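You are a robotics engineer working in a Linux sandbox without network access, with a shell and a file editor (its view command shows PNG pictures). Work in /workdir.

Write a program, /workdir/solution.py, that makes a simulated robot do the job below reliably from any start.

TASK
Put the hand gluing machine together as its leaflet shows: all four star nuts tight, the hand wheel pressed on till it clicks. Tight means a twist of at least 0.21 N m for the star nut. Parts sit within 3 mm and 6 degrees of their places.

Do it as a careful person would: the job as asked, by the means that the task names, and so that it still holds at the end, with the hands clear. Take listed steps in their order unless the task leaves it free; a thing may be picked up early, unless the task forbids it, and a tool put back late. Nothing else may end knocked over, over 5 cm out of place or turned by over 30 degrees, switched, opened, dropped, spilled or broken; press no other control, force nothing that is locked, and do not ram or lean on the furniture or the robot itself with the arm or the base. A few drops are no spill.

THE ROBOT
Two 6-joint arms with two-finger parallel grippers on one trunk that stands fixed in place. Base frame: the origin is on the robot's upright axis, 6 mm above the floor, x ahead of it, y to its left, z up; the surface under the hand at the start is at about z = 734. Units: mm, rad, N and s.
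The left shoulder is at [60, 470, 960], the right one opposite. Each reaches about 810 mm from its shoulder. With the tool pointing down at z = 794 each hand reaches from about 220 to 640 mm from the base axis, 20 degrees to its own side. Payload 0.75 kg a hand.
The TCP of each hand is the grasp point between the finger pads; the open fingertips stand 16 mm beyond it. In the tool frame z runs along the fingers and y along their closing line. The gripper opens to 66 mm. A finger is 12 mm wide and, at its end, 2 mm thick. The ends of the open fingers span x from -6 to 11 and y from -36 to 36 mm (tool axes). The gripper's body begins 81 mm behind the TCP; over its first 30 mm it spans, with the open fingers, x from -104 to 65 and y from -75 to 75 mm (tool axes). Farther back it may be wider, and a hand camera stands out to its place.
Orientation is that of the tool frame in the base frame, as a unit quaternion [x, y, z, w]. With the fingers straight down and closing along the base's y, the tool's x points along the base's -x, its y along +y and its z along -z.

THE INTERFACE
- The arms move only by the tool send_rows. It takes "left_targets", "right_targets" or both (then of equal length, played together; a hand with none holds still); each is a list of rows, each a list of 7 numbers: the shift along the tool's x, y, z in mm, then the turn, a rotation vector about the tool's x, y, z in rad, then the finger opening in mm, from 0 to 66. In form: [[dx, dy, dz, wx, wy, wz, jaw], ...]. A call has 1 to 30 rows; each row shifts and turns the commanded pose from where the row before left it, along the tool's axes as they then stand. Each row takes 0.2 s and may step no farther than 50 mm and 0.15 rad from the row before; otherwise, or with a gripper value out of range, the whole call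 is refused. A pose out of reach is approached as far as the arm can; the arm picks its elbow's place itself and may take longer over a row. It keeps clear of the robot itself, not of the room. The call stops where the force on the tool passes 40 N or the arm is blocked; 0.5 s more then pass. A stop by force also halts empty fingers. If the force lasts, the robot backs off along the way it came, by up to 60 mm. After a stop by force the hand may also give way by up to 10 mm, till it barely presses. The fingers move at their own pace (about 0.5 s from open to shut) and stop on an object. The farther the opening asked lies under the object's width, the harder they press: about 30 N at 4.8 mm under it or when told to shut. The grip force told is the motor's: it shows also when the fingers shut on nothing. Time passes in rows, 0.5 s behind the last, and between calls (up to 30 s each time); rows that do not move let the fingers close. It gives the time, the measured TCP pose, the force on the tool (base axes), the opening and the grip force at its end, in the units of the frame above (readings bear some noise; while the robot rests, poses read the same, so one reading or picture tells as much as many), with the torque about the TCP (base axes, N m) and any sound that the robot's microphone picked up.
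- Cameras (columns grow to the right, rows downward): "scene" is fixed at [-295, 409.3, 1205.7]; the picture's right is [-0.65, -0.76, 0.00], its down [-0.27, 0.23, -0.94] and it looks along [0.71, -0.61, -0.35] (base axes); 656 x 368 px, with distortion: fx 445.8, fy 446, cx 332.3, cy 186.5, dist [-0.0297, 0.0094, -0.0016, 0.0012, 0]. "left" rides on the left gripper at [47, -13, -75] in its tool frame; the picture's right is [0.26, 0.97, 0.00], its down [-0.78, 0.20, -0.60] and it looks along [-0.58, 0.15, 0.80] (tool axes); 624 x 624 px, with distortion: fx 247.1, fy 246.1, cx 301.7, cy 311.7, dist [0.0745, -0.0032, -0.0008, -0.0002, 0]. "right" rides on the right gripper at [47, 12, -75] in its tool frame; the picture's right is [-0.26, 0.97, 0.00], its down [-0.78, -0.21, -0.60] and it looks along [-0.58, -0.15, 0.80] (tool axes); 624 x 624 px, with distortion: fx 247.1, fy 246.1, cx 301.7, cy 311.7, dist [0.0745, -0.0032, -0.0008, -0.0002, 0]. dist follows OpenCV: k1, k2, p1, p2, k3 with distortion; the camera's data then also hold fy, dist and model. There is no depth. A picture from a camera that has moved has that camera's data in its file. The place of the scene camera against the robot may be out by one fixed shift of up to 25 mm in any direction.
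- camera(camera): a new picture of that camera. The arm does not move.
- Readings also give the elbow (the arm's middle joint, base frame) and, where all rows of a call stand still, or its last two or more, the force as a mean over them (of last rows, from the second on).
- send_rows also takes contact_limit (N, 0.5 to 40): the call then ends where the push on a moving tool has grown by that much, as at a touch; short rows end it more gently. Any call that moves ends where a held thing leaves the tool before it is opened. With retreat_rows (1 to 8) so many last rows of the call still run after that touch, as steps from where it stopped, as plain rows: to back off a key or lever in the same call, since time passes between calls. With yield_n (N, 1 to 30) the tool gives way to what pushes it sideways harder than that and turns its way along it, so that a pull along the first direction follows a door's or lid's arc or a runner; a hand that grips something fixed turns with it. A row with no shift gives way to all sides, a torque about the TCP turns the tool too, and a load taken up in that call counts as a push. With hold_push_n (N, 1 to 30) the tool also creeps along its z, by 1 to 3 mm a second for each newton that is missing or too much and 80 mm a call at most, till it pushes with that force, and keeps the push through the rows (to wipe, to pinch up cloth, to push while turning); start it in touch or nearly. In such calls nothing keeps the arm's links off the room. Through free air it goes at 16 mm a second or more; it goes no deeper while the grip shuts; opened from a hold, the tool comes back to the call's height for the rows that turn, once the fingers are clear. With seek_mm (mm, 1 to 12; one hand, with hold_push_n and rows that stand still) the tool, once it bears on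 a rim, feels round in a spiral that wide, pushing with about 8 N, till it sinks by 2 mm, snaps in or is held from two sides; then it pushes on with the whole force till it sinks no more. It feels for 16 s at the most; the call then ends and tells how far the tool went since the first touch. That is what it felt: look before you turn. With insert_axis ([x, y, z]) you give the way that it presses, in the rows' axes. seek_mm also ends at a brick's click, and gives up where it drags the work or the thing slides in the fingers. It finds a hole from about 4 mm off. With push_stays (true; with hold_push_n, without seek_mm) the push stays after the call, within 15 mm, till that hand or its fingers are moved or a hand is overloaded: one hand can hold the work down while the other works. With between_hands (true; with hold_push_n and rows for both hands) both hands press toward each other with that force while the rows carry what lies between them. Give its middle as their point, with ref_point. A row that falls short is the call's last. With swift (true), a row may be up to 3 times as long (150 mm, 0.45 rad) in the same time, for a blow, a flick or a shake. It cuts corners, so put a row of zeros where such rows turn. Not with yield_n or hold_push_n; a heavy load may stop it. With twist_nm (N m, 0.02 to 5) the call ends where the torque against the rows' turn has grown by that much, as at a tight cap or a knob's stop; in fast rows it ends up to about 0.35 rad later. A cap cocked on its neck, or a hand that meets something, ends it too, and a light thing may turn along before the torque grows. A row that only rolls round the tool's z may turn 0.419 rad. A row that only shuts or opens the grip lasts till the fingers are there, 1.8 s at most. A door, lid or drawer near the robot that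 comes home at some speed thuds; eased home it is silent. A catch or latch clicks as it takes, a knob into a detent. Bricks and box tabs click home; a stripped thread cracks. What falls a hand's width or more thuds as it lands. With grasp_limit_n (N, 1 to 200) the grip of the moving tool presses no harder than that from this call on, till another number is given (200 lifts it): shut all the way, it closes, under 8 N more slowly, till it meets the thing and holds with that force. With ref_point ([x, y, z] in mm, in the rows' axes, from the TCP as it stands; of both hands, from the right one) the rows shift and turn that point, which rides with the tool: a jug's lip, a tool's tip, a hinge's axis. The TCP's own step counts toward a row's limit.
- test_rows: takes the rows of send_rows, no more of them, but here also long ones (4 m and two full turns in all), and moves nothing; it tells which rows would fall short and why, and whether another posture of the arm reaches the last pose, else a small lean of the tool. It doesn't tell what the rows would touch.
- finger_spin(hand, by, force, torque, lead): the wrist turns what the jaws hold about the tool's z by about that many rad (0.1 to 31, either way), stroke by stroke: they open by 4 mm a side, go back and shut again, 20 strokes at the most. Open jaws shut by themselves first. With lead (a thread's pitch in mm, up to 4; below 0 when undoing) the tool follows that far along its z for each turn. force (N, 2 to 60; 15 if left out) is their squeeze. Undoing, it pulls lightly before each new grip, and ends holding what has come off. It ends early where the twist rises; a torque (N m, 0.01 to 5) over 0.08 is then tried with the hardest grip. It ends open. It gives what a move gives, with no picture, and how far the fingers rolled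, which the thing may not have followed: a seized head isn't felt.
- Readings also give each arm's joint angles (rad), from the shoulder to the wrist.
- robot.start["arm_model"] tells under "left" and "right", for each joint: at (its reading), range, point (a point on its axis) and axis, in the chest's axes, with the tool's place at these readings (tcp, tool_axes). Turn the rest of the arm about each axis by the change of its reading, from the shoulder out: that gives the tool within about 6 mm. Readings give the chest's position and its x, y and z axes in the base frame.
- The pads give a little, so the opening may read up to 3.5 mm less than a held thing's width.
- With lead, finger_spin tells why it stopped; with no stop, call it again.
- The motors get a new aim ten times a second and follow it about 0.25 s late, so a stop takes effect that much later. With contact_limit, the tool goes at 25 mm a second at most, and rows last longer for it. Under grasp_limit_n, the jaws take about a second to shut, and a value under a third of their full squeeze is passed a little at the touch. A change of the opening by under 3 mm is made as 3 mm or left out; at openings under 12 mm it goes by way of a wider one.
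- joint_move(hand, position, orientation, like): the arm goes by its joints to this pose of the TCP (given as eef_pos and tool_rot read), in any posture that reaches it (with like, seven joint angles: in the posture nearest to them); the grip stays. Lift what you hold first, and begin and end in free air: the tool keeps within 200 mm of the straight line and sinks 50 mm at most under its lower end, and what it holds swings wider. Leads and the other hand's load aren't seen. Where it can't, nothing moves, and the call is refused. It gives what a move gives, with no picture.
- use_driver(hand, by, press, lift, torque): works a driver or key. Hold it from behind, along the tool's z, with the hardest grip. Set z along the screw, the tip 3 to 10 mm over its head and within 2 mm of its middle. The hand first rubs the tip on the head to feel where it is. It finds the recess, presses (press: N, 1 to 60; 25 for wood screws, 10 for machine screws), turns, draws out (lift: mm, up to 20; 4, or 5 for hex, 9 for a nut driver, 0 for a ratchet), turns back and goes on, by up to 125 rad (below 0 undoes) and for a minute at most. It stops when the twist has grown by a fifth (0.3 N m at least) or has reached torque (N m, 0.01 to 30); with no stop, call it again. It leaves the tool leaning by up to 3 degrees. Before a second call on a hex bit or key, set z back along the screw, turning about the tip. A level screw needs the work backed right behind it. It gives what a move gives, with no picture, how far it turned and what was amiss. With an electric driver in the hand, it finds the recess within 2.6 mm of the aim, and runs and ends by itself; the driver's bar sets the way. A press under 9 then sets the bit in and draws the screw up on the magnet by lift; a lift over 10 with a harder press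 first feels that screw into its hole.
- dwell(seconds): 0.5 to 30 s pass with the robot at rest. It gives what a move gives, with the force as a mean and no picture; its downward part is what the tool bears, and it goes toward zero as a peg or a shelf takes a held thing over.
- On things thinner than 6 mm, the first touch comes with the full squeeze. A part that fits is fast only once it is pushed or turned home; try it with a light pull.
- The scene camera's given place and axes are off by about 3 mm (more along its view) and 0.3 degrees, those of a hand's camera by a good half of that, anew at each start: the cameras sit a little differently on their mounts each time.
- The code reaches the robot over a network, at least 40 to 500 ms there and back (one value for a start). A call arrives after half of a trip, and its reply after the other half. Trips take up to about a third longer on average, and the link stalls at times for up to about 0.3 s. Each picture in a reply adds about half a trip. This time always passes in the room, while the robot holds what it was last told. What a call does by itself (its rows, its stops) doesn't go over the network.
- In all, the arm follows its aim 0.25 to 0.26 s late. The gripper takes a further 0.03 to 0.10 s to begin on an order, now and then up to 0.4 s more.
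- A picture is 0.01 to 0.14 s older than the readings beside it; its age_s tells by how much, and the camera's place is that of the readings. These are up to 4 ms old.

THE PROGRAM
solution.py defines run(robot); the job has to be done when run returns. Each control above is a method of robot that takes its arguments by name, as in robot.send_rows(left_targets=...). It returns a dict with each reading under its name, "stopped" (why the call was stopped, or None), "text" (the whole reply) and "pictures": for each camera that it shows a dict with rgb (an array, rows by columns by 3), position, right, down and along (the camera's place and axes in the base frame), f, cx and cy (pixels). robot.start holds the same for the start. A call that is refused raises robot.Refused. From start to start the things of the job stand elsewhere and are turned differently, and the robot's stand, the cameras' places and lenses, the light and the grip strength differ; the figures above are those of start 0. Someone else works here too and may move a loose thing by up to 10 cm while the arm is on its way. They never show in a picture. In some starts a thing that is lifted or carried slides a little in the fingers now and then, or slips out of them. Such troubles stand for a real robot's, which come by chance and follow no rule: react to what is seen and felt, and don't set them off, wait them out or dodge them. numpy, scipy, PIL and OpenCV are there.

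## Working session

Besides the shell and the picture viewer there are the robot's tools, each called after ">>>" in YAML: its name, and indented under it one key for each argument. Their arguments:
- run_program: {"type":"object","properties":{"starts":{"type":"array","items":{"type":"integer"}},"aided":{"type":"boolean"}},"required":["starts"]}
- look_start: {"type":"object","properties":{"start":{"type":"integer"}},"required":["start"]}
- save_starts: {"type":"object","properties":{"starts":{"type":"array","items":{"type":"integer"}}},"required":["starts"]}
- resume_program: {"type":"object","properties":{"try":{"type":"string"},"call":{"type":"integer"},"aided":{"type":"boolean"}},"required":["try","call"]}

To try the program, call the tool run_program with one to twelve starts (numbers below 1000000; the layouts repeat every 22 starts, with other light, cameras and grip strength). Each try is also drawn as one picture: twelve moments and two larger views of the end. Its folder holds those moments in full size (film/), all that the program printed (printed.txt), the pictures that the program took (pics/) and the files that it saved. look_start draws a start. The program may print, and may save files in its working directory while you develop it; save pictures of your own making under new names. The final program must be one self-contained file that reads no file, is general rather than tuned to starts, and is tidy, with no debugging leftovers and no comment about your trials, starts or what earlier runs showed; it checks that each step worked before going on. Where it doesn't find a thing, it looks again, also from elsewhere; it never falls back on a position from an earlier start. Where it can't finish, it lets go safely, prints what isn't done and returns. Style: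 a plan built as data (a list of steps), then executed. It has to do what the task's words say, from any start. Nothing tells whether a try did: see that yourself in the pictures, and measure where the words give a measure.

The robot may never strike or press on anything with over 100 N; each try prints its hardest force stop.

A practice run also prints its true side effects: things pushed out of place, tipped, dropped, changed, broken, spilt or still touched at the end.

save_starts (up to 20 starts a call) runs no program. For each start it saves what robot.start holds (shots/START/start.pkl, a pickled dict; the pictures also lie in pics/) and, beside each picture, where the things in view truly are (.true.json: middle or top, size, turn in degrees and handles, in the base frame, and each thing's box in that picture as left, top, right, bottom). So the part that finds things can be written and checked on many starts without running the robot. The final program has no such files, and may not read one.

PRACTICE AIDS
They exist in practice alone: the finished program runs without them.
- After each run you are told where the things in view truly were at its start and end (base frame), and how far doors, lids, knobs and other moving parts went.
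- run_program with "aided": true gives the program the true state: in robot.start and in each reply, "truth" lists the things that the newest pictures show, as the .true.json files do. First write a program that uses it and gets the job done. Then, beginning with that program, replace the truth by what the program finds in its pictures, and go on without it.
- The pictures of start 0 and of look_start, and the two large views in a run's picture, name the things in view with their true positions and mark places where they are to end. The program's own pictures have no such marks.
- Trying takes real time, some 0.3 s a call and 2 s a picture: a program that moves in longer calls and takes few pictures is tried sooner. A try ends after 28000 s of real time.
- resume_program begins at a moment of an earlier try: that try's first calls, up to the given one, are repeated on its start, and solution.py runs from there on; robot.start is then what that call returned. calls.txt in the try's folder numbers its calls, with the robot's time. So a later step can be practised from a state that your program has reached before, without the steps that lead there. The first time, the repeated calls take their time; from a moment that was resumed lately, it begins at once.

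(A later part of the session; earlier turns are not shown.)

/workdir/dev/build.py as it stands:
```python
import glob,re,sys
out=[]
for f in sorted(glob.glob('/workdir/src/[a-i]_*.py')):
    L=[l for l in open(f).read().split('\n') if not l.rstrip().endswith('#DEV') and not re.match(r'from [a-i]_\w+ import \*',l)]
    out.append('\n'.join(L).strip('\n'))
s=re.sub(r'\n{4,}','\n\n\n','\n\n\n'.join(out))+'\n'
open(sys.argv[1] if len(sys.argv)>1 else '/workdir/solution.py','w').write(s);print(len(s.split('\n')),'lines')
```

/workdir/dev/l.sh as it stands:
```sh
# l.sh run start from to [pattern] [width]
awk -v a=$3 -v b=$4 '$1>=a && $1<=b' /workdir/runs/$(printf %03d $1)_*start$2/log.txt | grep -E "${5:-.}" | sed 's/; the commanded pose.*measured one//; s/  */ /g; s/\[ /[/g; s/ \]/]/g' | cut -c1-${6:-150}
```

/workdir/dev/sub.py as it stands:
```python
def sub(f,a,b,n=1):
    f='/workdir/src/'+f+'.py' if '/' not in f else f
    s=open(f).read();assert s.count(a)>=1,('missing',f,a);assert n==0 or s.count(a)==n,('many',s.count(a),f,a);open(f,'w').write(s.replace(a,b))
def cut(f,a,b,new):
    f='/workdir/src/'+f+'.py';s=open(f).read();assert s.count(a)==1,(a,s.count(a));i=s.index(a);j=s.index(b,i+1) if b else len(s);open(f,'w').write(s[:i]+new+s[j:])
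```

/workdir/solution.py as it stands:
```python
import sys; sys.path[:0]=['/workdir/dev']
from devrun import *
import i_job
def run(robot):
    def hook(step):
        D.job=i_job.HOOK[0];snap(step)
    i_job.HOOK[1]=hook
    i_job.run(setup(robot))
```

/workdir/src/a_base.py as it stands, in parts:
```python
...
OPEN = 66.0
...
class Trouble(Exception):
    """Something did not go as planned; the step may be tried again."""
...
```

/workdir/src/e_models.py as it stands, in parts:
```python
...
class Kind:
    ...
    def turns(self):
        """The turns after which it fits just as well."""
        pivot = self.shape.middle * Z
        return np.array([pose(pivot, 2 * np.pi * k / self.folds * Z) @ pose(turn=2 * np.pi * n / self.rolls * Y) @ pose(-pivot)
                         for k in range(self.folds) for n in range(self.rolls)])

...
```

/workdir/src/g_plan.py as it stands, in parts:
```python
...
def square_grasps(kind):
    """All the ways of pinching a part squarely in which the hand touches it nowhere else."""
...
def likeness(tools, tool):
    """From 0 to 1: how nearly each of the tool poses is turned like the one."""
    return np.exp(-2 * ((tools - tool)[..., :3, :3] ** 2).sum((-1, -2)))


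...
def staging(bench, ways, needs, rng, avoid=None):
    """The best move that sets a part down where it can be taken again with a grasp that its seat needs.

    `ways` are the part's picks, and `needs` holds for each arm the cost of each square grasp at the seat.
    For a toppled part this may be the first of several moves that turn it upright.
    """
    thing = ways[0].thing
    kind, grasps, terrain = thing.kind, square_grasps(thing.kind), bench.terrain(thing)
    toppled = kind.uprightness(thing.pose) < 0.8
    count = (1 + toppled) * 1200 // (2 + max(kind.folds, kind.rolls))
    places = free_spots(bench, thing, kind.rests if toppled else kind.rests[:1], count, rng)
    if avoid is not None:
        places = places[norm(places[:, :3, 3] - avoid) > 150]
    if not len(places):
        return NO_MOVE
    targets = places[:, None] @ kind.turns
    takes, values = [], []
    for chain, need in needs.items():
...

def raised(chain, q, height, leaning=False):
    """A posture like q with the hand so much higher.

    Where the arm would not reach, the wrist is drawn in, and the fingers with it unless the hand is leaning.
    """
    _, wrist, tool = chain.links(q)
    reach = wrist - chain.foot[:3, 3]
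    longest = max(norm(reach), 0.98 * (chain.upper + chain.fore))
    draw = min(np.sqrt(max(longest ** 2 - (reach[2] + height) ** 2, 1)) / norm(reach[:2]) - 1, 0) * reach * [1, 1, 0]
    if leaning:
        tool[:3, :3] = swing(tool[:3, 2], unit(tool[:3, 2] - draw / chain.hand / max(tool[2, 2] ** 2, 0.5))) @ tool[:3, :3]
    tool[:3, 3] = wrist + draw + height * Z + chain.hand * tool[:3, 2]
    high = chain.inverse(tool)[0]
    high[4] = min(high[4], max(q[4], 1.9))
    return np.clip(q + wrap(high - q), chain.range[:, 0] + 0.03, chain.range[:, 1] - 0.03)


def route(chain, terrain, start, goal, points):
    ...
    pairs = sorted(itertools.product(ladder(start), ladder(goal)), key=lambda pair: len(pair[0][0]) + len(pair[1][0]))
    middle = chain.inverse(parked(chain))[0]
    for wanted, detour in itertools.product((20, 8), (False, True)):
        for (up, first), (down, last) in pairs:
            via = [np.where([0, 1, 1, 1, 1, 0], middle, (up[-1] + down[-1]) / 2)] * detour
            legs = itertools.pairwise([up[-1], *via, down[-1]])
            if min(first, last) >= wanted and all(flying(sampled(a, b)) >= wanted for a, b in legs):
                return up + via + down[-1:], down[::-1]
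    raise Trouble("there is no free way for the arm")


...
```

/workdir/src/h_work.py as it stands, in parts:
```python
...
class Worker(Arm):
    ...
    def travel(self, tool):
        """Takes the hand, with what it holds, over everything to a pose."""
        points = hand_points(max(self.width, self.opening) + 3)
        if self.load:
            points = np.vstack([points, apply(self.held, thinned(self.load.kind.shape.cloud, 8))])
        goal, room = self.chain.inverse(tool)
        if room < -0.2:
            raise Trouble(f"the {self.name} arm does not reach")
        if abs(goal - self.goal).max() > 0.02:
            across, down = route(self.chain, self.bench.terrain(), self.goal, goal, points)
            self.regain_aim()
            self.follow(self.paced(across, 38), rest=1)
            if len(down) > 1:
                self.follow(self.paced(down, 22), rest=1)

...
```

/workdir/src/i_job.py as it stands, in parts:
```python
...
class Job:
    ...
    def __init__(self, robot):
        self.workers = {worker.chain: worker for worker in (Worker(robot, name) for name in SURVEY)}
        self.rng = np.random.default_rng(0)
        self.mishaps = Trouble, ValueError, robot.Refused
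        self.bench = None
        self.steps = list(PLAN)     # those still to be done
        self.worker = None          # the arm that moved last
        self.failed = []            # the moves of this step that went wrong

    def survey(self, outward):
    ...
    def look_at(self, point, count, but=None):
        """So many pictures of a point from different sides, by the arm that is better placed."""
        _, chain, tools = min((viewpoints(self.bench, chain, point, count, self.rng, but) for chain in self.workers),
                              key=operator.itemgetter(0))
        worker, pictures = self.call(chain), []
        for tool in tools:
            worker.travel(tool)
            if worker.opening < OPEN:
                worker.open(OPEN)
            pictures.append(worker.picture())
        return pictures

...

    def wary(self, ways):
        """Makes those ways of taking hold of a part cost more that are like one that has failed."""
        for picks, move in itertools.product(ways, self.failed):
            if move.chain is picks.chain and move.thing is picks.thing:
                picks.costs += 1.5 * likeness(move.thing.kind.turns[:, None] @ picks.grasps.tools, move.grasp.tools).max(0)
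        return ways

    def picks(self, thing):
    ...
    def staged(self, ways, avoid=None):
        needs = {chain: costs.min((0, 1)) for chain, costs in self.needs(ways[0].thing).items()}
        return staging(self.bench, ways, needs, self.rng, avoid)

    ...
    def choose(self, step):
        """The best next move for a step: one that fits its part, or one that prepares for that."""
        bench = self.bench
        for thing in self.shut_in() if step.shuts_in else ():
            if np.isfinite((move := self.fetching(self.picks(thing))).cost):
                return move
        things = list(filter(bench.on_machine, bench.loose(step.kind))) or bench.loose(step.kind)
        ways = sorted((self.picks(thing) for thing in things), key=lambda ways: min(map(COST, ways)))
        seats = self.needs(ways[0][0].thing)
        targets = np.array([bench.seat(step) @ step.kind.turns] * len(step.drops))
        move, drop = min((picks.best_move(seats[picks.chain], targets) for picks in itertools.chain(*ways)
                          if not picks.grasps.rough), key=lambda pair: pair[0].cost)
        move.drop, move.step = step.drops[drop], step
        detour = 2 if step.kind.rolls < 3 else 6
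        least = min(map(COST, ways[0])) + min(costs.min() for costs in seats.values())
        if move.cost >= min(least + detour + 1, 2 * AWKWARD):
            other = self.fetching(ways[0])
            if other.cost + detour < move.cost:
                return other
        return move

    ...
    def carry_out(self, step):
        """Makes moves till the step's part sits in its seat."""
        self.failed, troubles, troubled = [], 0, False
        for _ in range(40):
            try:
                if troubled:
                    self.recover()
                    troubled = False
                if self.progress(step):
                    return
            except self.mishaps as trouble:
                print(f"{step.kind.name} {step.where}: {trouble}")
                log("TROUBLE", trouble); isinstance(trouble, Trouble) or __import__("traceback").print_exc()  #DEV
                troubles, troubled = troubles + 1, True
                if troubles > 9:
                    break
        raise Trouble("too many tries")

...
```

```bash
cd /workdir/dev; bash l.sh 35 217 140 215 'MOVE|TROUBLE|gripped|in hand|SEAT|STOP|insert|frame|settle' 170 | head -70; cat ../src/c_arm.py
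```

```text
 142 frame [-0.4 0.2 0.8 -0.2 -0.1 -0.2] 0.74
 142 SEAT trough [-0.5 -1.5 -0.3 -0.3 0.8 0.1] 0.82
 146 TROUBLE there is no free way for the arm
 148 MOVE trough between its locators right cost 3.6 drop 0 [28.5 19.5 41.5 15.7 -15.7 89.] t 305.7
 154 settle [0.4 0.3 1. -4.4 5.8 -11.7]
 155 settle [0.1 -0.4 -1.1 -0.6 4.8 4.2]
 156 gripped 2.4 2.6 [-0. -0.2 -1.1 -0.2 0. 0.3]
 158 in hand [0.4 0. 0.2 -0.2 0.7 0.4] 0.83 
 161 in hand [0.2 0.3 0.5 -0.6 -0.1 0.1] 0.83 
 161 frame [-0.3 -0.3 0.2 -0.1 0.1 0.1] 0.84
 165 in hand [-0.1 0.1 0.1 -0.4 -0.1 0.3] 0.84 
 165 frame [0.4 -0.2 0.8 0.1 -0.2 0.] 0.76
 165 settle [-0.2 0.7 0. 4.2 3.2 7.]
 166 settle [0.8 -0. 1.6 0.2 1.4 -1.]
 167 settle [0.8 0.3 0.7 2.6 -1.4 -0.7]
 168 settle [-0.6 -0.4 -0.7 1.1 0.2 1.3]
 169 settle [-0.6 -0.4 -0.7 1.9 -0. -1.1]
 170 settle [-0.6 -0.4 -0.7 1.9 -0. -1.1]
 172 insert 0 lag 0.2 at 4.2 [0.4 0.5 4.2 0. -0.1 -0.2]
 173 insert 0 lag 0.9 at -1.6 [0.2 0.8 -1.6 0. 0.1 -0.4]
 173 settle [0.2 0.8 2.6 0.2 1.9 7.4]
 174 settle [0.4 0.7 2.6 2.3 0.6 0.1]
 175 settle [0.3 0.2 1.4 0.4 1.5 -4.1]
 176 settle [0.5 0.2 0. 0. 1.3 -3.4]
 180 frame [0. -0.3 0.6 0.1 -0. -0.1] 0.78
 180 SEAT trough [0.2 -0. 0.8 0.8 -2.1 0.2] 0.80
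 180 MOVE steel roller in the lower blocks right cost 4.5 drop 0 [0. 3.5 13. 0. 0. 90.] t 357.2
 185 settle [-0. -1. -0.3 -6.2 -5.5 -14.1]
 186 settle [-0.1 -0.7 -0.2 -2.3 2.6 -0.5]
 187 gripped 39.4 40 [0.2 -0.7 -0. 0.1 0.2 -0.1]
 189 in hand [-0. -0.1 0.1 0. -0.2 0.] 0.78 
 193 in hand [-0.3 0. -0.3 0.1 0.1 0.1] 0.80 
 193 frame [-0.2 0.4 -0.2 0.1 -0.1 -0.1] 0.76
 197 in hand [0. -0.1 0.3 0.1 -0.1 -0.1] 0.84 
 197 frame [0. -0.1 0.8 -0.3 0. 0.1] 0.83
 197 settle [-0.6 -2. 0. -12.1 -2.2 -3.1]
 198 settle [0.4 -0. 0.8 -5.6 -4.2 -6.4]
 199 insert 0 lag 1.4 at 8.6 [0.8 -1.2 8.6 0. -0.1 -0.4]
 200 insert 0 lag 2.8 at 0.3 [0.6 -0.7 0.3 0. -0.2 -0.2]
 204 frame [0.1 0.3 0.1 -0.2 -0.1 -0.1] 0.80
 204 SEAT steel roller [0.4 -0.9 -0.1 -0. -0. -0.2] 0.85
 204 MOVE bearing block high in the left slot right cost 1.3 drop 7 [3.5 0. 31.5 0. 0. 0.] t 408.5
 209 settle [-0.8 -1.5 -0.3 -3.9 -0.2 -2.1]
 210 settle [-0.3 -0.1 1.1 1. -0.5 3.7]
 211 settle [-0.5 0.8 -0.9 4.7 -3.8 -0.3]
 212 settle [0.3 0.4 -0.1 1.5 -5.9 -0.1]
 213 gripped 22.9 22.8 [0.1 -0.5 -0.1 0.2 0.3 -0.]
 215 in hand [0.1 -0.3 -0.4 -0.3 1.1 -0.3] 0.72 
from b_geom import *
# ---------------------------------------------------------------- moving an arm

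STIFFNESS = np.array([155, 160, 160, 75, 75, 20])   # of the joints, in N m per rad


class Stopped(Trouble):
    """The robot ended a move early."""


class Arm:
    """Moves one arm along joint paths, leading each joint by what sag and friction make it trail."""

    def __init__(self, robot, name):
        self.robot, self.name = robot, name
        self.nominal, self.chain = Chain(robot.start, name), Chain(robot.start, name)
        self.aim, self.adrift = read_tool(robot.start, name), False
        self.opening, self.weight, self.sounds = OPEN, 0.0, ""
        self.bias, self.way = np.zeros(6), np.zeros(6)
        self.read(robot.start)
        self.goal = self.angles

    def read(self, reply):
        self.reply = reply
        rough = np.array(reply[self.name + "_joint angles"])[Chain.JOINTS]
        tool, slopes = self.nominal.slopes(rough, np.zeros(3))
        weights = np.array([20, 20, 20, 1700, 1700, 1700])
        error = difference(read_tool(reply, self.name), tool) * weights
        self.angles = rough + np.linalg.lstsq(np.vstack([slopes * weights[:, None], 1700 * np.eye(6)]), np.r_[error, np.zeros(6)])[0]
        self.tool = self.chain.forward(self.angles)
        self.width = reply[self.name + "_grip_width"]
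        self.sounds += str(reply.get("heard") or "")
        self.heard = [l for l in reply["text"].split("\n") if not l.startswith(("t:", "left_", "right_", "chest", "left joints", "right joints"))] or ""  #DEV

    def picture(self):
        data = self.robot.camera(camera=self.name)["pictures"][self.name]
        angles = self.nominal.inverse(read_camera(data) @ inv(self.chain.mount))[0]
        return Picture(data, self.chain, angles, self.width)

    def give(self, q, force):
        """How far the joints yield to a force at the fingers."""
        return force @ self.nominal.slopes(q, 10 * Z)[1][:3] / 1000 / STIFFNESS

    def lead(self, q):
        """How far the command has to lie ahead of posture q, given the ways that the joints last moved."""
        reach = norm((self.nominal.links(q)[1] - self.nominal.shoulder)[:2])
        sag = np.array([0, reach / 25 - 2.5, 1, 4, 2, -3])
        play = np.array([0.6, 3.5 + reach / 32, 6.5, 1.2, 1, 0.8])
        return 1e-3 * (self.way * play - sag) + (self.give(q, self.weight * Z) if self.weight else 0)

    def regain_aim(self):
        """In free air, makes the commanded pose known again after the robot has changed it."""
        if self.adrift:
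            self.read(self.robot.joint_move(hand=self.name, position=self.aim[:3, 3].tolist(),
                                            orientation=Rotation.from_matrix(self.aim[:3, :3]).as_quat().tolist(),
                                            like=list(self.reply[self.name + "_joint angles"])))
            self.goal, self.adrift = self.angles, False

    def send(self, aims, rest=0, **options):
        """Sends the rows that take the commanded pose through the aims, and `rest` still ones."""
        poses = [self.aim]
        for aim in aims:
            last = poses[-1]
            change = abs(difference(inv(last) @ aim, np.eye(4)))
            rolls_only = change[:5].max() < 1e-6
            count = int(max(norm(change[:3]) / 48, norm(change[3:]) / (0.41 if rolls_only else 0.145))) + 1
            poses += [between(last, aim, (n + 1) / count) for n in range(count)]
        poses += poses[-1:] * rest
        rows = [[*difference(inv(a) @ b, np.eye(4)).round(7).tolist(), float(self.opening)] for a, b in zip(poses, poses[1:])]
        for first in range(0, len(rows), 30):
            self.read(self.robot.send_rows(**{self.name + "_targets": rows[first:first + 30]}, **options))
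            if self.reply["stopped"]:
                self.aim, self.goal, self.adrift = read_tool(self.reply, self.name), self.angles, True
                log("   STOP", self.reply["stopped"], self.reply[self.name + "_force"], self.width, self.tool[:3, 3])  #DEV
                raise Stopped(f"the {self.name} arm was stopped: {self.reply['stopped']}")
            self.adrift |= "out of reach" in self.reply["text"]
            self.chain.berth += 3 * ("robot's body" in self.reply["text"])
        self.aim = poses[-1]
        self.adrift |= norm(self.aim[:3, 3] - self.reply[self.name + "_eef_pos"]) > 72

    def follow(self, path, free=True, rest=0, **options):
        """Goes through postures, a row each.  In free air it learns how far the joints end up off them."""
        aims = []
        for goal in path:
            self.way = np.clip(self.way + (goal - self.goal) / 6e-4, -1, 1)
            self.goal = goal
            aims.append(goal + self.lead(goal))
        aims = self.nominal.forward(np.clip(aims, *self.nominal.range.T))
        aims[:, :3, :3], aims[:, :3, 3] = rot(-self.bias[3:]) @ aims[:, :3, :3], aims[:, :3, 3] - self.bias[:3]
        self.send(aims, rest, **options)
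        log("      >", len(path), self.miss() * [1, 1, 1, 1e3, 1e3, 1e3], "F", np.array(self.reply[self.name + "_force"]), "w", self.width, self.heard)  #DEV
        if free:
            self.learn()

    def miss(self):
        return difference(*self.nominal.forward(np.array([self.angles, self.goal])))

    def learn(self):
        """Takes the present miss as one that later moves are to make up for."""
        limit = np.repeat([10, 0.04], 3)
        self.adrift |= norm(self.miss()[:3]) > 20
        self.bias, self.goal = np.clip(self.bias + self.miss(), -limit, limit), self.angles

    def paced(self, postures, speed):
        """Rows along a chain of postures, easing in and out, at about `speed` mm a row at most.

        Near the end of its strength the shoulder only creeps upward, and gets the time for that.
        """
        postures = np.array(postures)
        tools = self.chain.forward(postures)
        turns = np.maximum(norm(rotvec(inv(tools[:-1]) @ tools[1:])), 0.7 * abs(np.diff(postures, axis=0)).max(1))
        reserve = np.maximum(18.5 - self.chain.moment(postures, self.weight), 0.2)
        reserve = np.minimum(reserve[1:], reserve[:-1])
        creep = -np.diff(postures[:, 1]) * (reserve < 2.2) * 175 / reserve
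        lengths = np.max([norm(np.diff(tools[:, :3, 3], axis=0)), 280 * turns, speed * creep], axis=0)
        lengths = np.r_[0, np.cumsum(lengths + 1e-6)]
        count = int(lengths[-1] / speed + min(lengths[-1] / 6, 2)) + 1
        rates = np.minimum(np.minimum(np.arange(count), np.arange(count)[::-1]) + 1, 3)
        marks = np.cumsum(rates) / rates.sum() * lengths[-1]
        return np.column_stack([np.interp(marks, lengths, column) for column in postures.T])

    def line(self, target, speed=15, **options):
        """Moves the tool straight to a pose."""
        start = self.chain.forward(self.goal)
        postures = self.chain.inverse(np.array([between(start, target, share) for share in np.linspace(0, 1, 8)]))[0]
        self.follow(self.paced(postures, speed), **options)

    def settle(self, target, point, tolerance, tries=6):
        """Nudges the joints till a point of the tool is where the target pose has it, within (x, y, z) mm.

        The shoulder and the elbow, which stick, are left alone where the other joints will do.
        """
        weights = 1 / np.r_[tolerance, [0.012 + 0.012 * min(tolerance)] * 3]
        for _ in range(tries):
            place, slopes = self.chain.slopes(self.angles, point)
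            error = difference(target @ pose(point), place) * weights
            log("    settle", error / weights * [1, 1, 1, 1e3, 1e3, 1e3])  #DEV
            if norm(error[:3]) < 1 and norm(error[3:]) < 1.5:
                break
            options = []
            for held in ([], [1], [2], [1, 2]):
                used = slopes * weights[:, None]
                used[:, held] = 0
                step = np.linalg.solve(used.T @ used + 400 * np.eye(6), used.T @ error)
                options.append((norm(used @ step - error) ** 2 + (step * self.way < 0)[1:3] @ [0.4, 0.2] - 0.03 * len(held), step))
            self.follow([self.angles + min(options, key=operator.itemgetter(0))[1]])

    def open(self, opening):
        self.opening = min(opening, OPEN)
        self.send([], 2)
        self.weight = 0.0

    def shut(self, force=FULL_GRIP):
        """Shuts the fingers.  A thing that gives way in them can end the first call."""
        self.opening = 0
        try:
            self.send([], 2, grasp_limit_n=force)
        except Stopped:
            self.send([], 2)
```

```bash
cd /workdir; cat src/f_find.py
```

```text
from e_models import *
# ---------------------------------------------------------------- finding things

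CELL = 2.5
ROUGH_TABLE = 738
LYING = np.array([10, 10, 1.5, 0.003, 0.003, 0.3])  # the slack in the pose of a thing that lies on the bench
FREE = np.array([6, 6, 6, 0.2, 0.2, 0.2])           # and of one that may lie anyhow
SCORE = operator.itemgetter(1)


def tints(rgb):
    """How much redder and how much bluer than green each pixel is."""
    tones = np.log(rgb.astype(np.float32) + 8)
    return tones[..., ::2] - tones[..., 1:2]


def grid(low, high, cell, z):
    x, y = np.meshgrid(np.arange(low[0], high[0], cell), np.arange(low[1], high[1], cell), indexing="ij")
    return np.dstack([x, y, np.full_like(x, z)])


def fill(image, cells, value):
    """Fills the convex hull of the cells (row, column)."""
    cv2.fillConvexPoly(image, cv2.convexHull((16 * cells[:, ::-1]).astype(np.int32)), value, shift=4)


def wood_tint(pictures, table):
    """The tint of the bench as one camera sees it."""
    seen = []
    for picture in pictures:
        pixels = picture.project(grid((260, -450), (580, 300), 8.0, table))
        seen.append(tints(sample(picture.rgb, pixels)[sample(free_view(picture, 6), pixels) > 0]))
    seen = np.concatenate(seen)
    return np.median(seen[seen @ [1, -1] > 0.15], axis=0)


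def colours(picture, wood):
    """Masks of the green, yellow, red and grey pixels."""
    rgb = cv2.GaussianBlur(picture.rgb, (0, 0), 0.7)
    u, v = np.moveaxis(tints(rgb) - wood, -1, 0)
    green = (u < -0.32) & (v > u)
    yellow = ~green & (v < -0.2) & (u < -0.6 * v)
    red = ~yellow & (u > 0.14)
    grey = ~(green | yellow | red) & ((v - u > 0.5 * (wood[0] - wood[1])) | (rgb[..., 0] < 65))
    return np.dstack([green, yellow, red, grey]).astype(np.uint8)


class PlanView:
    """Level slices through a part of the bench, telling for each cell what colour the pictures see there."""

    def __init__(self, pictures, woods, low, high, table, levels=(0, 8, 15, 25, 35, 46)):
        self.cells, self.levels = grid(low, high, CELL, table), np.array(levels)
        votes = np.zeros((len(self.levels), *self.cells.shape[:2], 4), np.float32)
        seen, self.looks = np.zeros((*votes.shape[:3], 1), np.float32), np.zeros(votes.shape[:3], np.uint8)
        for picture in pictures:
            masks, free = colours(picture, woods[picture.chain]), free_view(picture, 5)
            for k, level in enumerate(self.levels):
                pixels = picture.project(self.cells + level * Z)
                sight = picture.eye - self.cells - level * Z
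                weight = (sample(free, pixels) * 1e5 * abs(sight[..., 2]) / np.maximum(norm(sight), 200) ** 3)[..., None]
                votes[k] += sample(masks, pixels) * weight
                seen[k] += weight
                self.looks[k] += weight[..., 0] > 0
        bare = seen - votes.sum(-1, keepdims=True)
        self.bare = (bare / (seen + 0.3))[0, ..., 0] > 0.6
        self.shares = votes / (0.7 * (votes + bare) + 0.3 * seen + 0.05)
        wood = cv2.morphologyEx(self.bare.astype(np.uint8), cv2.MORPH_OPEN, np.ones((5, 5)))
        self.bench = cv2.morphologyEx(wood, cv2.MORPH_CLOSE, np.ones((90, 90)))

    def strike_out(self, corners):
        """Forgets the colours where a known thing stands."""
        mask = np.zeros(self.bare.shape, np.uint8)
        fill(mask, (corners - self.cells[0, 0])[:, :2] / CELL, 1)
        self.shares[:, mask > 0] = 0

    def match(self, solids, colour, rest):
        """For each cell, how well the solids' footprint there is filled with the colour, and nothing around it."""
        solids = [apply(rest, solid) for solid in solids]
        corners = np.vstack(solids)
        half = int(abs(corners[:, :2]).max() / CELL) + 5
        inside = np.zeros((2 * half + 1, 2 * half + 1), np.float32)
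        for solid in solids:
            fill(inside, solid[:, :2] / CELL + half, 1)
        around = cv2.dilate(inside, np.ones((7, 7))) - cv2.dilate(inside, np.ones((3, 3)))
        level = abs(self.levels - 0.8 * solids[0][:, 2].max() - 0.2 * solids[0][:, 2].min()).argmin()
        share = np.minimum(self.shares[level][..., colour].sum(-1), 1) ** 2
        return cv2.filter2D(share, -1, inside / inside.sum() - 1.6 * around / around.sum())

    def guesses(self, solids, colour, rests, apart):
        """Yields the likely places of a thing, best first, each as the poses `rests` there, best first."""
        matches = np.array([self.match(solids, colour, rest) for rest in rests], np.float16)
        best = matches.max(0) * (0.5 + 0.5 * self.bench)
        while best.max() > 0.1:
            i, j = np.unravel_index(best.argmax(), best.shape)
            self.last = best[i, j]  #DEV
            yield [shifted(rests[k], self.cells[i, j]) for k in np.argsort(-matches[:, i, j])]
            cv2.circle(best, (int(j), int(i)), int(apart / CELL), 0, -1)


def scattered(shape, places, spread, axes, rng):
    """The poses, each shifted and turned about the shape's middle at random, with a spread along `axes`."""
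    shifts, turns = rng.normal(0, spread.reshape(2, 1, 3), (2, len(places), 3)) @ axes[:3, :3].T
    result = places.copy()
    result[:, :3, :3] = rot(turns) @ places[:, :3, :3]
    result[:, :3, 3] += shifts + (places - result)[:, :3, :3] @ shape.middle
    return result


class Evidence:
    """What one picture says, roughly and quickly, about many poses of a part."""

    def __init__(self, kind, picture, wood):
        self.shape, self.picture = kind.shape, picture
        self.edges, self.colour = picture.edge_distances(), colours(picture, wood)[..., kind.colour].any(-1)
        self.free = np.pad(free_view(picture, 1)[1:-1, 1:-1], 1)

    def scores(self, places, blur):
        """From 0 to 1 for each pose: how well its edges, within about `blur` mm, and its colour show."""
        axes, picture = places[:, :3, :3], self.picture
        eyes = np.einsum("nij,ni->nj", axes, picture.eye - places[:, :3, 3]) - self.shape.middle
        points = self.shape.aspects[(eyes @ DIRECTIONS.T).argmax(1)]
        pixels = picture.project(points @ axes.transpose(0, 2, 1)[:, None] + places[:, None, None, :3, 3])
        (x, _, u), (y, _, v) = np.clip(pixels + 0.5, 0, np.array(self.free.shape[::-1]) - 1).astype(int).transpose(3, 1, 0, 2)
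        misses = self.edges[np.rint(heading(pixels[:, 1] - pixels[:, 0]) * 8 / np.pi).astype(int) % 8, y, x]
        hits = 1 / (1 + (misses / (0.5 + blur * picture.focal[0] / norm(eyes))[:, None]) ** 2)
        edges, colour = (((values * free).sum(1) + 3) / (free.sum(1) + 12)
                         for values, free in ((hits, self.free[y, x]), (self.colour[v, u], self.free[v, u])))
        return edges * (1 + colour) / 2


def best_views(pictures, point, screens, count=6):
    """The nearest pictures that show the point."""
    pictures = sorted(pictures, key=lambda picture: norm(picture.eye - point))
    return list(itertools.islice((p for p in pictures if in_sight(p, point[None], screens)[0]), count))


def leaflet_solid(points, frame):
    """The tent that the leaflet forms, from the spots on its sloping face behind the machine."""
    local = apply(inv(frame), points)
    local = local[(local[:, 0] > 80) & (norm(local[:, :2]) < 620) & (abs(local[:, 2] - 160) < 140)]
    face = local[:0]
    for a, b, c in np.random.default_rng(0).choice(local, (300, 3)):
        normal = unit(np.cross(b - a, c - a))
        near = abs((local - a) @ normal) < 2
        if 0.3 < abs(normal[2]) < 0.7 and near.sum() > len(face):
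            face = local[near]
    normal = np.linalg.svd(face - face.mean(0), full_matrices=False)[2][2]
    axes = pose(face.mean(0) * [1, 1, 0], heading(-normal * normal[2]) * Z)
    face, slope = apply(inv(axes), face), abs(normal[2]) / norm(normal[:2])
    sides = np.sort(face[:, 1])
    first = (np.searchsorted(sides, sides + LEAFLET_WIDTH) - np.arange(len(sides))).argmax()
    last = sides[sides < sides[first] + LEAFLET_WIDTH][-1]
    span, foot, depth = (last - LEAFLET_WIDTH - 8, sides[first] + LEAFLET_WIDTH + 8), -slope * face[:, 2].mean(), slope * LEAFLET_HEIGHT
    return apply(frame @ axes, stacked(((foot, foot + 2 * depth), span, 0), ((foot + depth,), span, LEAFLET_HEIGHT)))


@dataclass(eq=False)
class Thing:
    kind: Kind
    pose: np.ndarray
    fitted: bool = False
    clicked: bool = False

    @property
    def middle(self):
        return apply(self.pose, self.kind.shape.middle)


class Bench:
    """What is known of the workplace: the machine's frame, the parts, and what else stands in the way."""

    def __init__(self, chains, pictures):
        points = calibrate(chains, pictures)
        self.woods = {chain: wood_tint([p for p in pictures if p.chain is chain], ROUGH_TABLE) for chain in chains}
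        frame = self.find_frame(pictures)
        self.frame = pose(frame[:3, 3], heading(frame[:3, 0]) * Z)
        x, y, self.table = self.frame[:3, 3]
        self.area = (80, y - 600), (x + 330, y + 650)
        self.spots = grid((x - 130, y - 380), (x + 100, y + 500), 210, self.table + 20).reshape(-1, 3)
        level = self.frame @ inv(frame)
        for chain in chains:
            chain.foot = level @ chain.foot
        for picture in pictures:
            picture.place()
        self.walls = [(Shape([solid], step=50), np.eye(4))
                      for solid in (leaflet_solid(apply(level, points), self.frame), PLATFORM)]
        self.things, self.missing, self.holders, self.ground = [], [], [], []
        self.kept = None, None

    def find_frame(self, pictures):
        view = PlanView(pictures, self.woods, (150, -1050), (700, 1050), ROUGH_TABLE)
        slack = np.array([10, 10, 10, 0.01, 0.01, 0.1])
        rests = [pose(turn=a * DEG * Z) for a in range(0, 180, 4)]
        for guess, *_ in itertools.islice(view.guesses(FRAME.solids[:1], GREEN, rests, 30), 6):
            views = best_views(pictures, guess[:3, 3] + 50 * Z, [], 10)
            place, _ = max((fit(FRAME, guess @ pose(turn=a * Z), views[:5], slack, reach=12) for a in (0, np.pi)), key=SCORE)
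            place, score = fit(FRAME, place, views, slack)
            if score > 0.5:
                return place
        raise Trouble("the machine's frame was not found")

    def screens(self, but=None):
        """Everything that can hide something, as shapes with their poses."""
        return [(FRAME, self.frame), *self.walls, *((t.kind.shape, t.pose) for t in self.things if t is not but)]

    def terrain(self, but=None):
        """The terrain without one of the parts; the last one is kept while nothing moves."""
        obstacles = self.screens(but) + self.holders
        state = np.array([place for _, place in obstacles]).tobytes()
        if state != self.kept[0]:
            self.kept = state, Terrain(self.frame, obstacles)
        return self.kept[1]

    def bare_terrain(self, steps):
        """The terrain with no loose parts, as it is after these steps."""
        parts = [(step.kind.shape, self.seat(step)) for step in steps]
        return Terrain(self.frame, [(FRAME, self.frame), *self.walls, *self.holders, *parts])

    def loose(self, kind=None):
        return [thing for thing in self.things if kind in (None, thing.kind) and not thing.fitted]

    def lose(self, thing, why):
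        """Notes that a part has to be looked for; returns the trouble to raise."""
        self.things.remove(thing)
        self.missing.append(thing)
        return Trouble(f"the {thing.kind.name} {why}")

    def seat(self, step):
        return self.frame @ pose(step.seat)

    def way(self, step):
        return self.frame[:3, :3] @ step.way

    def misfit(self, thing, step):
        """How a part is shifted and turned against a step's seat, in the frame's axes."""
        errors = difference(inv(self.seat(step)) @ thing.pose @ step.kind.turns, np.eye(4))
        return errors[norm(errors[:, 3:]).argmin()] * [1, 1, 1, 1, step.kind.rolls < 3, step.kind.folds < 3]

    def sits(self, thing, step, home):
        """Whether a part is in a step's seat; unless it is to be `home`, it may still have to be driven."""
        error, short = self.misfit(thing, step), step.caught if step.drive and not home else 0
        shift = error[:3] - np.clip(error[:3] @ step.way, 0, short) * np.array(step.way)
        return (abs(shift) < [2.6, step.play, 2.6]).all() and norm(error[3:]) < (5 + short / 2) * DEG

    def on_machine(self, thing):
        local = apply(inv(self.frame), thing.middle)
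        return (abs(local) < FRAME.high + [0, 20 * (local[2] > 45), 50]).all()

    def sightings(self, kind, view, pictures, rest):
        """Yields likely poses, with their scores, of parts of a kind that are not yet known and lie as in `rest`."""
        shape = kind.shape
        rest = shifted(rest, -apply(rest, shape.middle) * [1, 1, 0])
        rests = [pose(turn=a * DEG * Z) @ rest for a in range(0, 180, 10 if shape.radius > 40 else 20)]
        for shown, place in self.screens():
            view.strike_out(apply(place, shown.corners))
        beside = [[t.pose @ pose(x * X)] for t in self.loose() for x in (72, -72) if kind.holder is t.kind.holder is CRADLE]
        for guesses in itertools.chain(beside, view.guesses(shape.solids, kind.colour, rests, min(shape.radius, 35))):
            middle, screens = apply(guesses[0], shape.middle), self.screens()
            views = best_views(pictures, middle, screens)
            guesses = guesses[:1 if shape.radius > 40 else 3]
            if kind.folds == 1 or abs(rest[2, 2]) < 0.99:
                body = apply(guesses[0], shape.solids[0].mean(0)) if kind is STEEL else middle
                guesses += [pose(body, np.pi * Z) @ shifted(guess, -body) for guess in guesses]
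            place, _ = max((fit(shape, guess, views, LYING, screens=screens, reach=7) for guess in guesses), key=SCORE)
            place, score = fit(shape, place, views, LYING, screens=screens)
            log("guess", kind.name, apply(place, shape.middle), place[2, :3], "%.2f" % score)  #DEV
            yield place, score * all(norm(apply(place, shape.middle) - other.middle) > 15 for other in self.things)

    def take_stock(self, pictures):
        """Finds the parts as they are supplied."""
        view = PlanView(pictures, self.woods, *self.area, self.table)
        for kind in KINDS:
            sightings = itertools.islice(self.sightings(kind, view, pictures, pose(kind.raised * Z)), 14)
            for place in itertools.islice((place for place, score in sightings if score > kind.proof), kind.count):
                self.things.append(Thing(kind, place))
        self.note_supply()

    def note_supply(self):
        """Notes the parts' holders and the ground that they stand on.  The two rollers share one cradle."""
        self.ground, self.holders = [thing.middle[:2] for thing in self.things], []
        for thing in filter(lambda thing: thing.kind.holder, self.things):
            held = [t.pose[:3, 3] for t in self.things if t is thing or t.kind.holder is thing.kind.holder is CRADLE]
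            self.holders.append((Shape(thing.kind.holder, step=50), pose(np.mean(held, 0), thing.pose[:3, :3])))

    def likeliest(self, kind, pictures, places, freedom=1.0, axes=np.eye(4)):
        """Lets the best of many poses of a part climb to where the pictures show it; returns a few that differ."""
        def scores(poses, blur):
            new = (norm((poses[:, :3, :3] @ shape.middle + poses[:, :3, 3])[:, None] - known) > 12).all(1)
            return new * np.concatenate([np.mean([e.scores(some, blur) for e in evidence], 0)
                                         for some in np.array_split(poses, len(poses) // 500 + 1)])

        shape, rng = kind.shape, np.random.default_rng(0)
        known = np.reshape([thing.middle for thing in self.things], (-1, 3))
        evidence = [Evidence(kind, picture, self.woods[picture.chain]) for picture in pictures]
        blurs = np.geomspace(2.5 + shape.radius / 16, 0.6, 20)
        best = scores(places, blurs[0])
        for blur, count in zip(blurs, np.geomspace(500, 40, len(blurs)).astype(int)):
            places, spread = places[np.argsort(-best)[:count]], 0.7 * blur * freedom * np.repeat([1, 1.4 / shape.radius], 3)
            tries = np.array([places] + [scattered(shape, places, spread, axes, rng) for _ in range(7)])
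            values = scores(tries.reshape(-1, 4, 4), blur).reshape(len(tries), -1)
            places, best = tries[values.argmax(0), np.arange(len(places))], values.max(0)
        found = []
        self.ev = best.max()  #DEV
        for place in places[np.argsort(-best)[:(best > max(0.3, 0.8 * best.max())).sum()]]:
            if all(abs((place @ kind.turns - other) * [15, 15, 15, 1]).max((1, 2)).min() > 3 for other in found):
                found.append(place)
        return found[:10]

    def has_room(self, shape, place):
        """Whether a shape can be at a pose without cutting into the bench or anything on it."""
        inner = apply(place, np.vstack([(solid + solid.mean(0)) / 2 for solid in shape.solids]))
        outer = apply(place, shape.edges[:, 0])
        return outer[:, 2].min() > self.table - 4 and not any(
            (other.distance(apply(inv(at), inner)) < 0).mean() > 0.25 or other.distance(apply(inv(at), outer)).min() < -3
            for other, at in [(FRAME, self.frame), *((thing.kind.shape, thing.pose) for thing in self.things)])

    def find_again(self, thing, pictures, spot, rng):
        """Looks round a spot for a part, however it may lie; returns its likeliest pose with a score."""
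        kind, shape, screens, terrain = thing.kind, thing.kind.shape, self.screens(), self.terrain()
        view = PlanView(pictures, self.woods, spot - 190, spot + 190, self.table, np.arange(4, 190, 8))
        points = (view.cells + view.levels[:, None, None, None] * Z).reshape(-1, 3)
        odds = np.minimum(view.shares[..., kind.colour].sum(-1), 1) ** 4
        resting = (terrain.rise(points, 2) > 0) & (terrain.rise(points, 1) < min(1.5 * shape.radius, 45))
        blur = np.array([0, 1, 1]) * shape.radius / CELL
        odds = gaussian_filter(odds * (view.looks > 2) * resting.reshape(odds.shape), blur / 3 + 0.8) * (1 - gaussian_filter(odds, blur))
        odds = odds.astype(float).ravel().clip(1e-6) ** 3
        places = rng.choice(kind.rests, 24000)
        places[:, :3, :3] = rot(np.outer(rng.uniform(0, 2 * np.pi, len(places)), Z)) @ places[:, :3, :3]
        places[::2, :3, :3] = rot(rng.normal(0, 0.35, (len(places) // 2, 3))) @ places[::2, :3, :3]
        places[:, :3, 3] = rng.choice(points, len(places), p=odds / odds.sum()) - places[:, :3, :3] @ shape.middle
        places[::8] = scattered(shape, np.array([thing.pose] * len(places[::8])), FREE, np.eye(4), rng)
        guesses = [guess for guess in [thing.pose, *self.likeliest(kind, pictures, places)] if self.has_room(shape, guess)]
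        if not guesses:
            return thing.pose, 0.0
        place, _ = best_fit(shape, guesses, pictures, FREE, screens=screens)
        body = shape.solids[0].mean(0)
        flips = [place @ pose(body, np.pi * axis) @ pose(-body) for axis in np.eye(4, 3)]
        place, score = best_fit(shape, flips, pictures, FREE, screens=screens)
        return place, score * self.has_room(shape, place)
```

```bash
cd /workdir/dev; cat > /tmp/e.py <<'E'
from sub import *
sub('i_job','''    def wary(self, ways):
        """Makes those ways of taking hold of a part cost more that are like one that has failed."""
        for picks, move in itertools.product(ways, self.failed):
            if move.chain is picks.chain and move.thing is picks.thing:
                picks.costs += 1.5 * likeness(move.thing.kind.turns[:, None] @ picks.grasps.tools, move.grasp.tools).max(0)
        return ways
''','''    def doubts(self, chain, thing, grasps):
        """What each of an arm's grasps of a part costs more for being like one that has failed."""
        return sum(1.5 * likeness(thing.kind.turns[:, None] @ grasps.tools, move.grasp.tools).max(0)
                   for move in self.failed if move.chain is chain and move.thing is thing)

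    def wary(self, ways):
        for picks in ways:
            picks.costs += self.doubts(picks.chain, picks.thing, picks.grasps)
        return ways
''')
sub('i_job','''        needs = {chain: costs.min((0, 1)) for chain, costs in self.needs(ways[0].thing).items()}
''','''        thing = ways[0].thing
        needs = {chain: costs.min((0, 1)) + self.doubts(chain, thing, square_grasps(thing.kind))
                 for chain, costs in self.needs(thing).items()}
''')
sub('i_job','''            worker.travel(tool)
            if worker.opening < OPEN:''','''            with contextlib.suppress(NoWay):
                worker.travel(tool)
            if worker.opening < OPEN:''')
sub('i_job','''        self.failed = []            # the moves of this step that went wrong
''','''        self.tries = 0              # the number of moves that this step has taken so far,
        self.failed = []            # and those that went wrong
''')
sub('i_job','''        detour = 2 if step.kind.rolls < 3 else 6
''','''        detour = (2 if step.kind.rolls < 3 else 6) + self.tries / 2
''')
sub('i_job','''        for _ in range(40):
            try:
                if troubled:''','''        for self.tries in range(40):
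            try:
                if troubled:''')
sub('g_plan','''    raise Trouble("there is no free way for the arm")''','''    raise NoWay("there is no free way for the arm")''')
sub('g_plan','''def raised(chain, q, height, leaning=False):''','''class NoWay(Trouble):
    """No way to a pose was found; nothing has moved."""


def raised(chain, q, height, leaning=False):''')
sub('h_work','''raise Trouble(f"the {self.name} arm does not reach")''','''raise NoWay(f"the {self.name} arm does not reach")''')
E
PYTHONPATH=.:$PYTHONPATH python /tmp/e.py; diff -r ../old/src_c10b ../src | head -100; cat ../src/a_base.py | head -120
```

```text
diff -r ../old/src_c10b/g_plan.py ../src/g_plan.py
390a391,394
> class NoWay(Trouble):
>     """No way to a pose was found; nothing has moved."""
> 
> 
438c442
<     raise Trouble("there is no free way for the arm")
---
>     raise NoWay("there is no free way for the arm")
diff -r ../old/src_c10b/h_work.py ../src/h_work.py
36c36
<             raise Trouble(f"the {self.name} arm does not reach")
---
>             raise NoWay(f"the {self.name} arm does not reach")
diff -r ../old/src_c10b/i_job.py ../src/i_job.py
26c26,27
<         self.failed = []            # the moves of this step that went wrong
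---
>         self.tries = 0              # the number of moves that this step has taken so far,
>         self.failed = []            # and those that went wrong
75c76,77
<             worker.travel(tool)
---
>             with contextlib.suppress(NoWay):
>                 worker.travel(tool)
102a105,109
>     def doubts(self, chain, thing, grasps):
>         """What each of an arm's grasps of a part costs more for being like one that has failed."""
>         return sum(1.5 * likeness(thing.kind.turns[:, None] @ grasps.tools, move.grasp.tools).max(0)
>                    for move in self.failed if move.chain is chain and move.thing is thing)
> 
104,107c111,112
<         """Makes those ways of taking hold of a part cost more that are like one that has failed."""
<         for picks, move in itertools.product(ways, self.failed):
<             if move.chain is picks.chain and move.thing is picks.thing:
<                 picks.costs += 1.5 * likeness(move.thing.kind.turns[:, None] @ picks.grasps.tools, move.grasp.tools).max(0)
---
>         for picks in ways:
>             picks.costs += self.doubts(picks.chain, picks.thing, picks.grasps)
114c119,121
<         needs = {chain: costs.min((0, 1)) for chain, costs in self.needs(ways[0].thing).items()}
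---
>         thing = ways[0].thing
>         needs = {chain: costs.min((0, 1)) + self.doubts(chain, thing, square_grasps(thing.kind))
>                  for chain, costs in self.needs(thing).items()}
159c166
<         detour = 2 if step.kind.rolls < 3 else 6
---
>         detour = (2 if step.kind.rolls < 3 else 6) + self.tries / 2
251c258
<         for _ in range(40):
---
>         for self.tries in range(40):
"""Puts the hand gluing machine together, step by step as its leaflet shows.

The arms first calibrate themselves on their own pictures.  Every thing is then found and
measured by fitting a model of it to the pictures, and the steps of PLAN are carried out,
each one checked before the next begins.  Units: mm, rad, N, s.
"""
import contextlib
import functools
import itertools
import operator
from dataclasses import dataclass

import cv2
import numpy as np
from scipy.ndimage import gaussian_filter
from scipy.spatial import ConvexHull
from scipy.spatial.transform import Rotation

X, Y, Z = np.eye(3)
DEG = np.pi / 180
OPEN = 66.0
FULL_GRIP = 200


LOG = [False]  #DEV
def log(*a):  #DEV
    if LOG[0]: print(*a, flush=True)  #DEV
class Trouble(Exception):
    """Something did not go as planned; the step may be tried again."""


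# ---------------------------------------------------------------- poses

def rot(vector):
    return Rotation.from_rotvec(np.array(vector, float)).as_matrix()


def rotvec(matrix):
    return Rotation.from_matrix(matrix[..., :3, :3].copy()).as_rotvec()


def pose(place=(0, 0, 0), turn=(0, 0, 0)):
    """A 4 x 4 pose from a place and a rotation vector or matrix."""
    turn = np.asarray(turn, float)
    result = np.eye(4)
    result[:3, :3] = turn if turn.ndim == 2 else rot(turn)
    result[:3, 3] = place
    return result


def inv(a):
    return np.linalg.inv(a)


def apply(a, points):
    return np.asarray(points) @ a[:3, :3].T + a[:3, 3]


def norm(v):
    return np.sqrt(np.einsum("...i,...i", v, v))


def unit(v):
    return v / np.maximum(norm(v), 1e-9)[..., None]


def swing(a, b):
    """The shortest turn that takes unit vector a to b."""
    return rot(unit(np.cross(a + [1e-7, 2e-7, 3e-7], b)) * np.arccos(np.clip(a @ b, -1, 1)))


def shifted(a, by):
    return pose(by) @ a


def heading(v):
    return np.arctan2(v[..., 1], v[..., 0])


def wrap(angle):
    return (angle + np.pi) % (2 * np.pi) - np.pi


def between(a, b, share):
    """The pose that share of the way from a to b."""
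    return pose(a[:3, 3] + share * (b[:3, 3] - a[:3, 3]), a[:3, :3] @ rot(share * rotvec(inv(a) @ b)))


def difference(a, b):
    """The shift and the turn that take pose b to pose a, in the axes that both are given in."""
    return np.concatenate([a[..., :3, 3] - b[:3, 3], rotvec(a[..., :3, :3] @ b[:3, :3].T)], -1)


def pointing_down(yaw, pitch=0.0, roll=0.0):
    """Tool axes: fingers down, turned by yaw, then swung forward by pitch and sideways by roll."""
    return rot(yaw * Z) @ rot(-pitch * Y) @ rot(roll * X) @ np.diag([-1.0, 1, -1])


# ---------------------------------------------------------------- kinematics

class Chain:
    """One arm's joints and camera, corrected by the errors that calibration finds."""

    JOINTS = [0, 1, 3, 4, 5, 6]

    def __init__(self, start, name):
        model = start["arm_model"][name]
        points = np.array(model["point"])
        self.sign = np.sign(model["axis"][0][2])
        self.shoulder = points[1] + np.round(start["chest position"])
        self.upper, self.fore = norm(points[3] - points[1]), norm(points[5] - points[3])
        self.hand = norm(model["tcp"] - points[5])
        self.crank = model["at"][3] - np.arccos(unit(points[3] - points[1]) @ unit(points[5] - points[3]))
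        self.range = np.array(model["range"])[self.JOINTS]
        self.mount = inv(read_tool(start, name)) @ read_camera(start["pictures"][name])
        self.strength = 17.3    # the moment that the shoulder is trusted to lift
        self.berth = 6          # how far the hand had better keep from the robot's body
        self.correct(np.zeros(18))

    def correct(self, errors):
```

```bash
cd /workdir/dev; cat > /tmp/e.py <<'E'
from sub import *
sub('i_job','''        self.failed, troubles, troubled = [], 0, False
        for self.tries in range(40):
''','''        self.failed, self.tries, troubles, troubled = [], 0, 0, False
        while self.tries < 40 and troubles < 10:
''')
sub('i_job','''                troubles, troubled = troubles + 1, True
                if troubles > 9:
                    break
''','''                troubles, troubled = troubles + 1, True
            self.tries += 1
''')
E
PYTHONPATH=.:$PYTHONPATH python /tmp/e.py; cd /workdir; python dev/build.py; python -m pyflakes solution.py 2>&1 | head; OMP_NUM_THREADS=1 python -c "import solution; print(len(solution.PLAN))"; grep -n "log(\|show(\|mm(\|DEV" solution.py | head; cp -r src old/src_c11a; cp solution.py old/sol_c11a.py
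```

```text
2315 lines
python3.13: No module named pyflakes
20
900:    tones = np.log(rgb.astype(np.float32) + 8)
```

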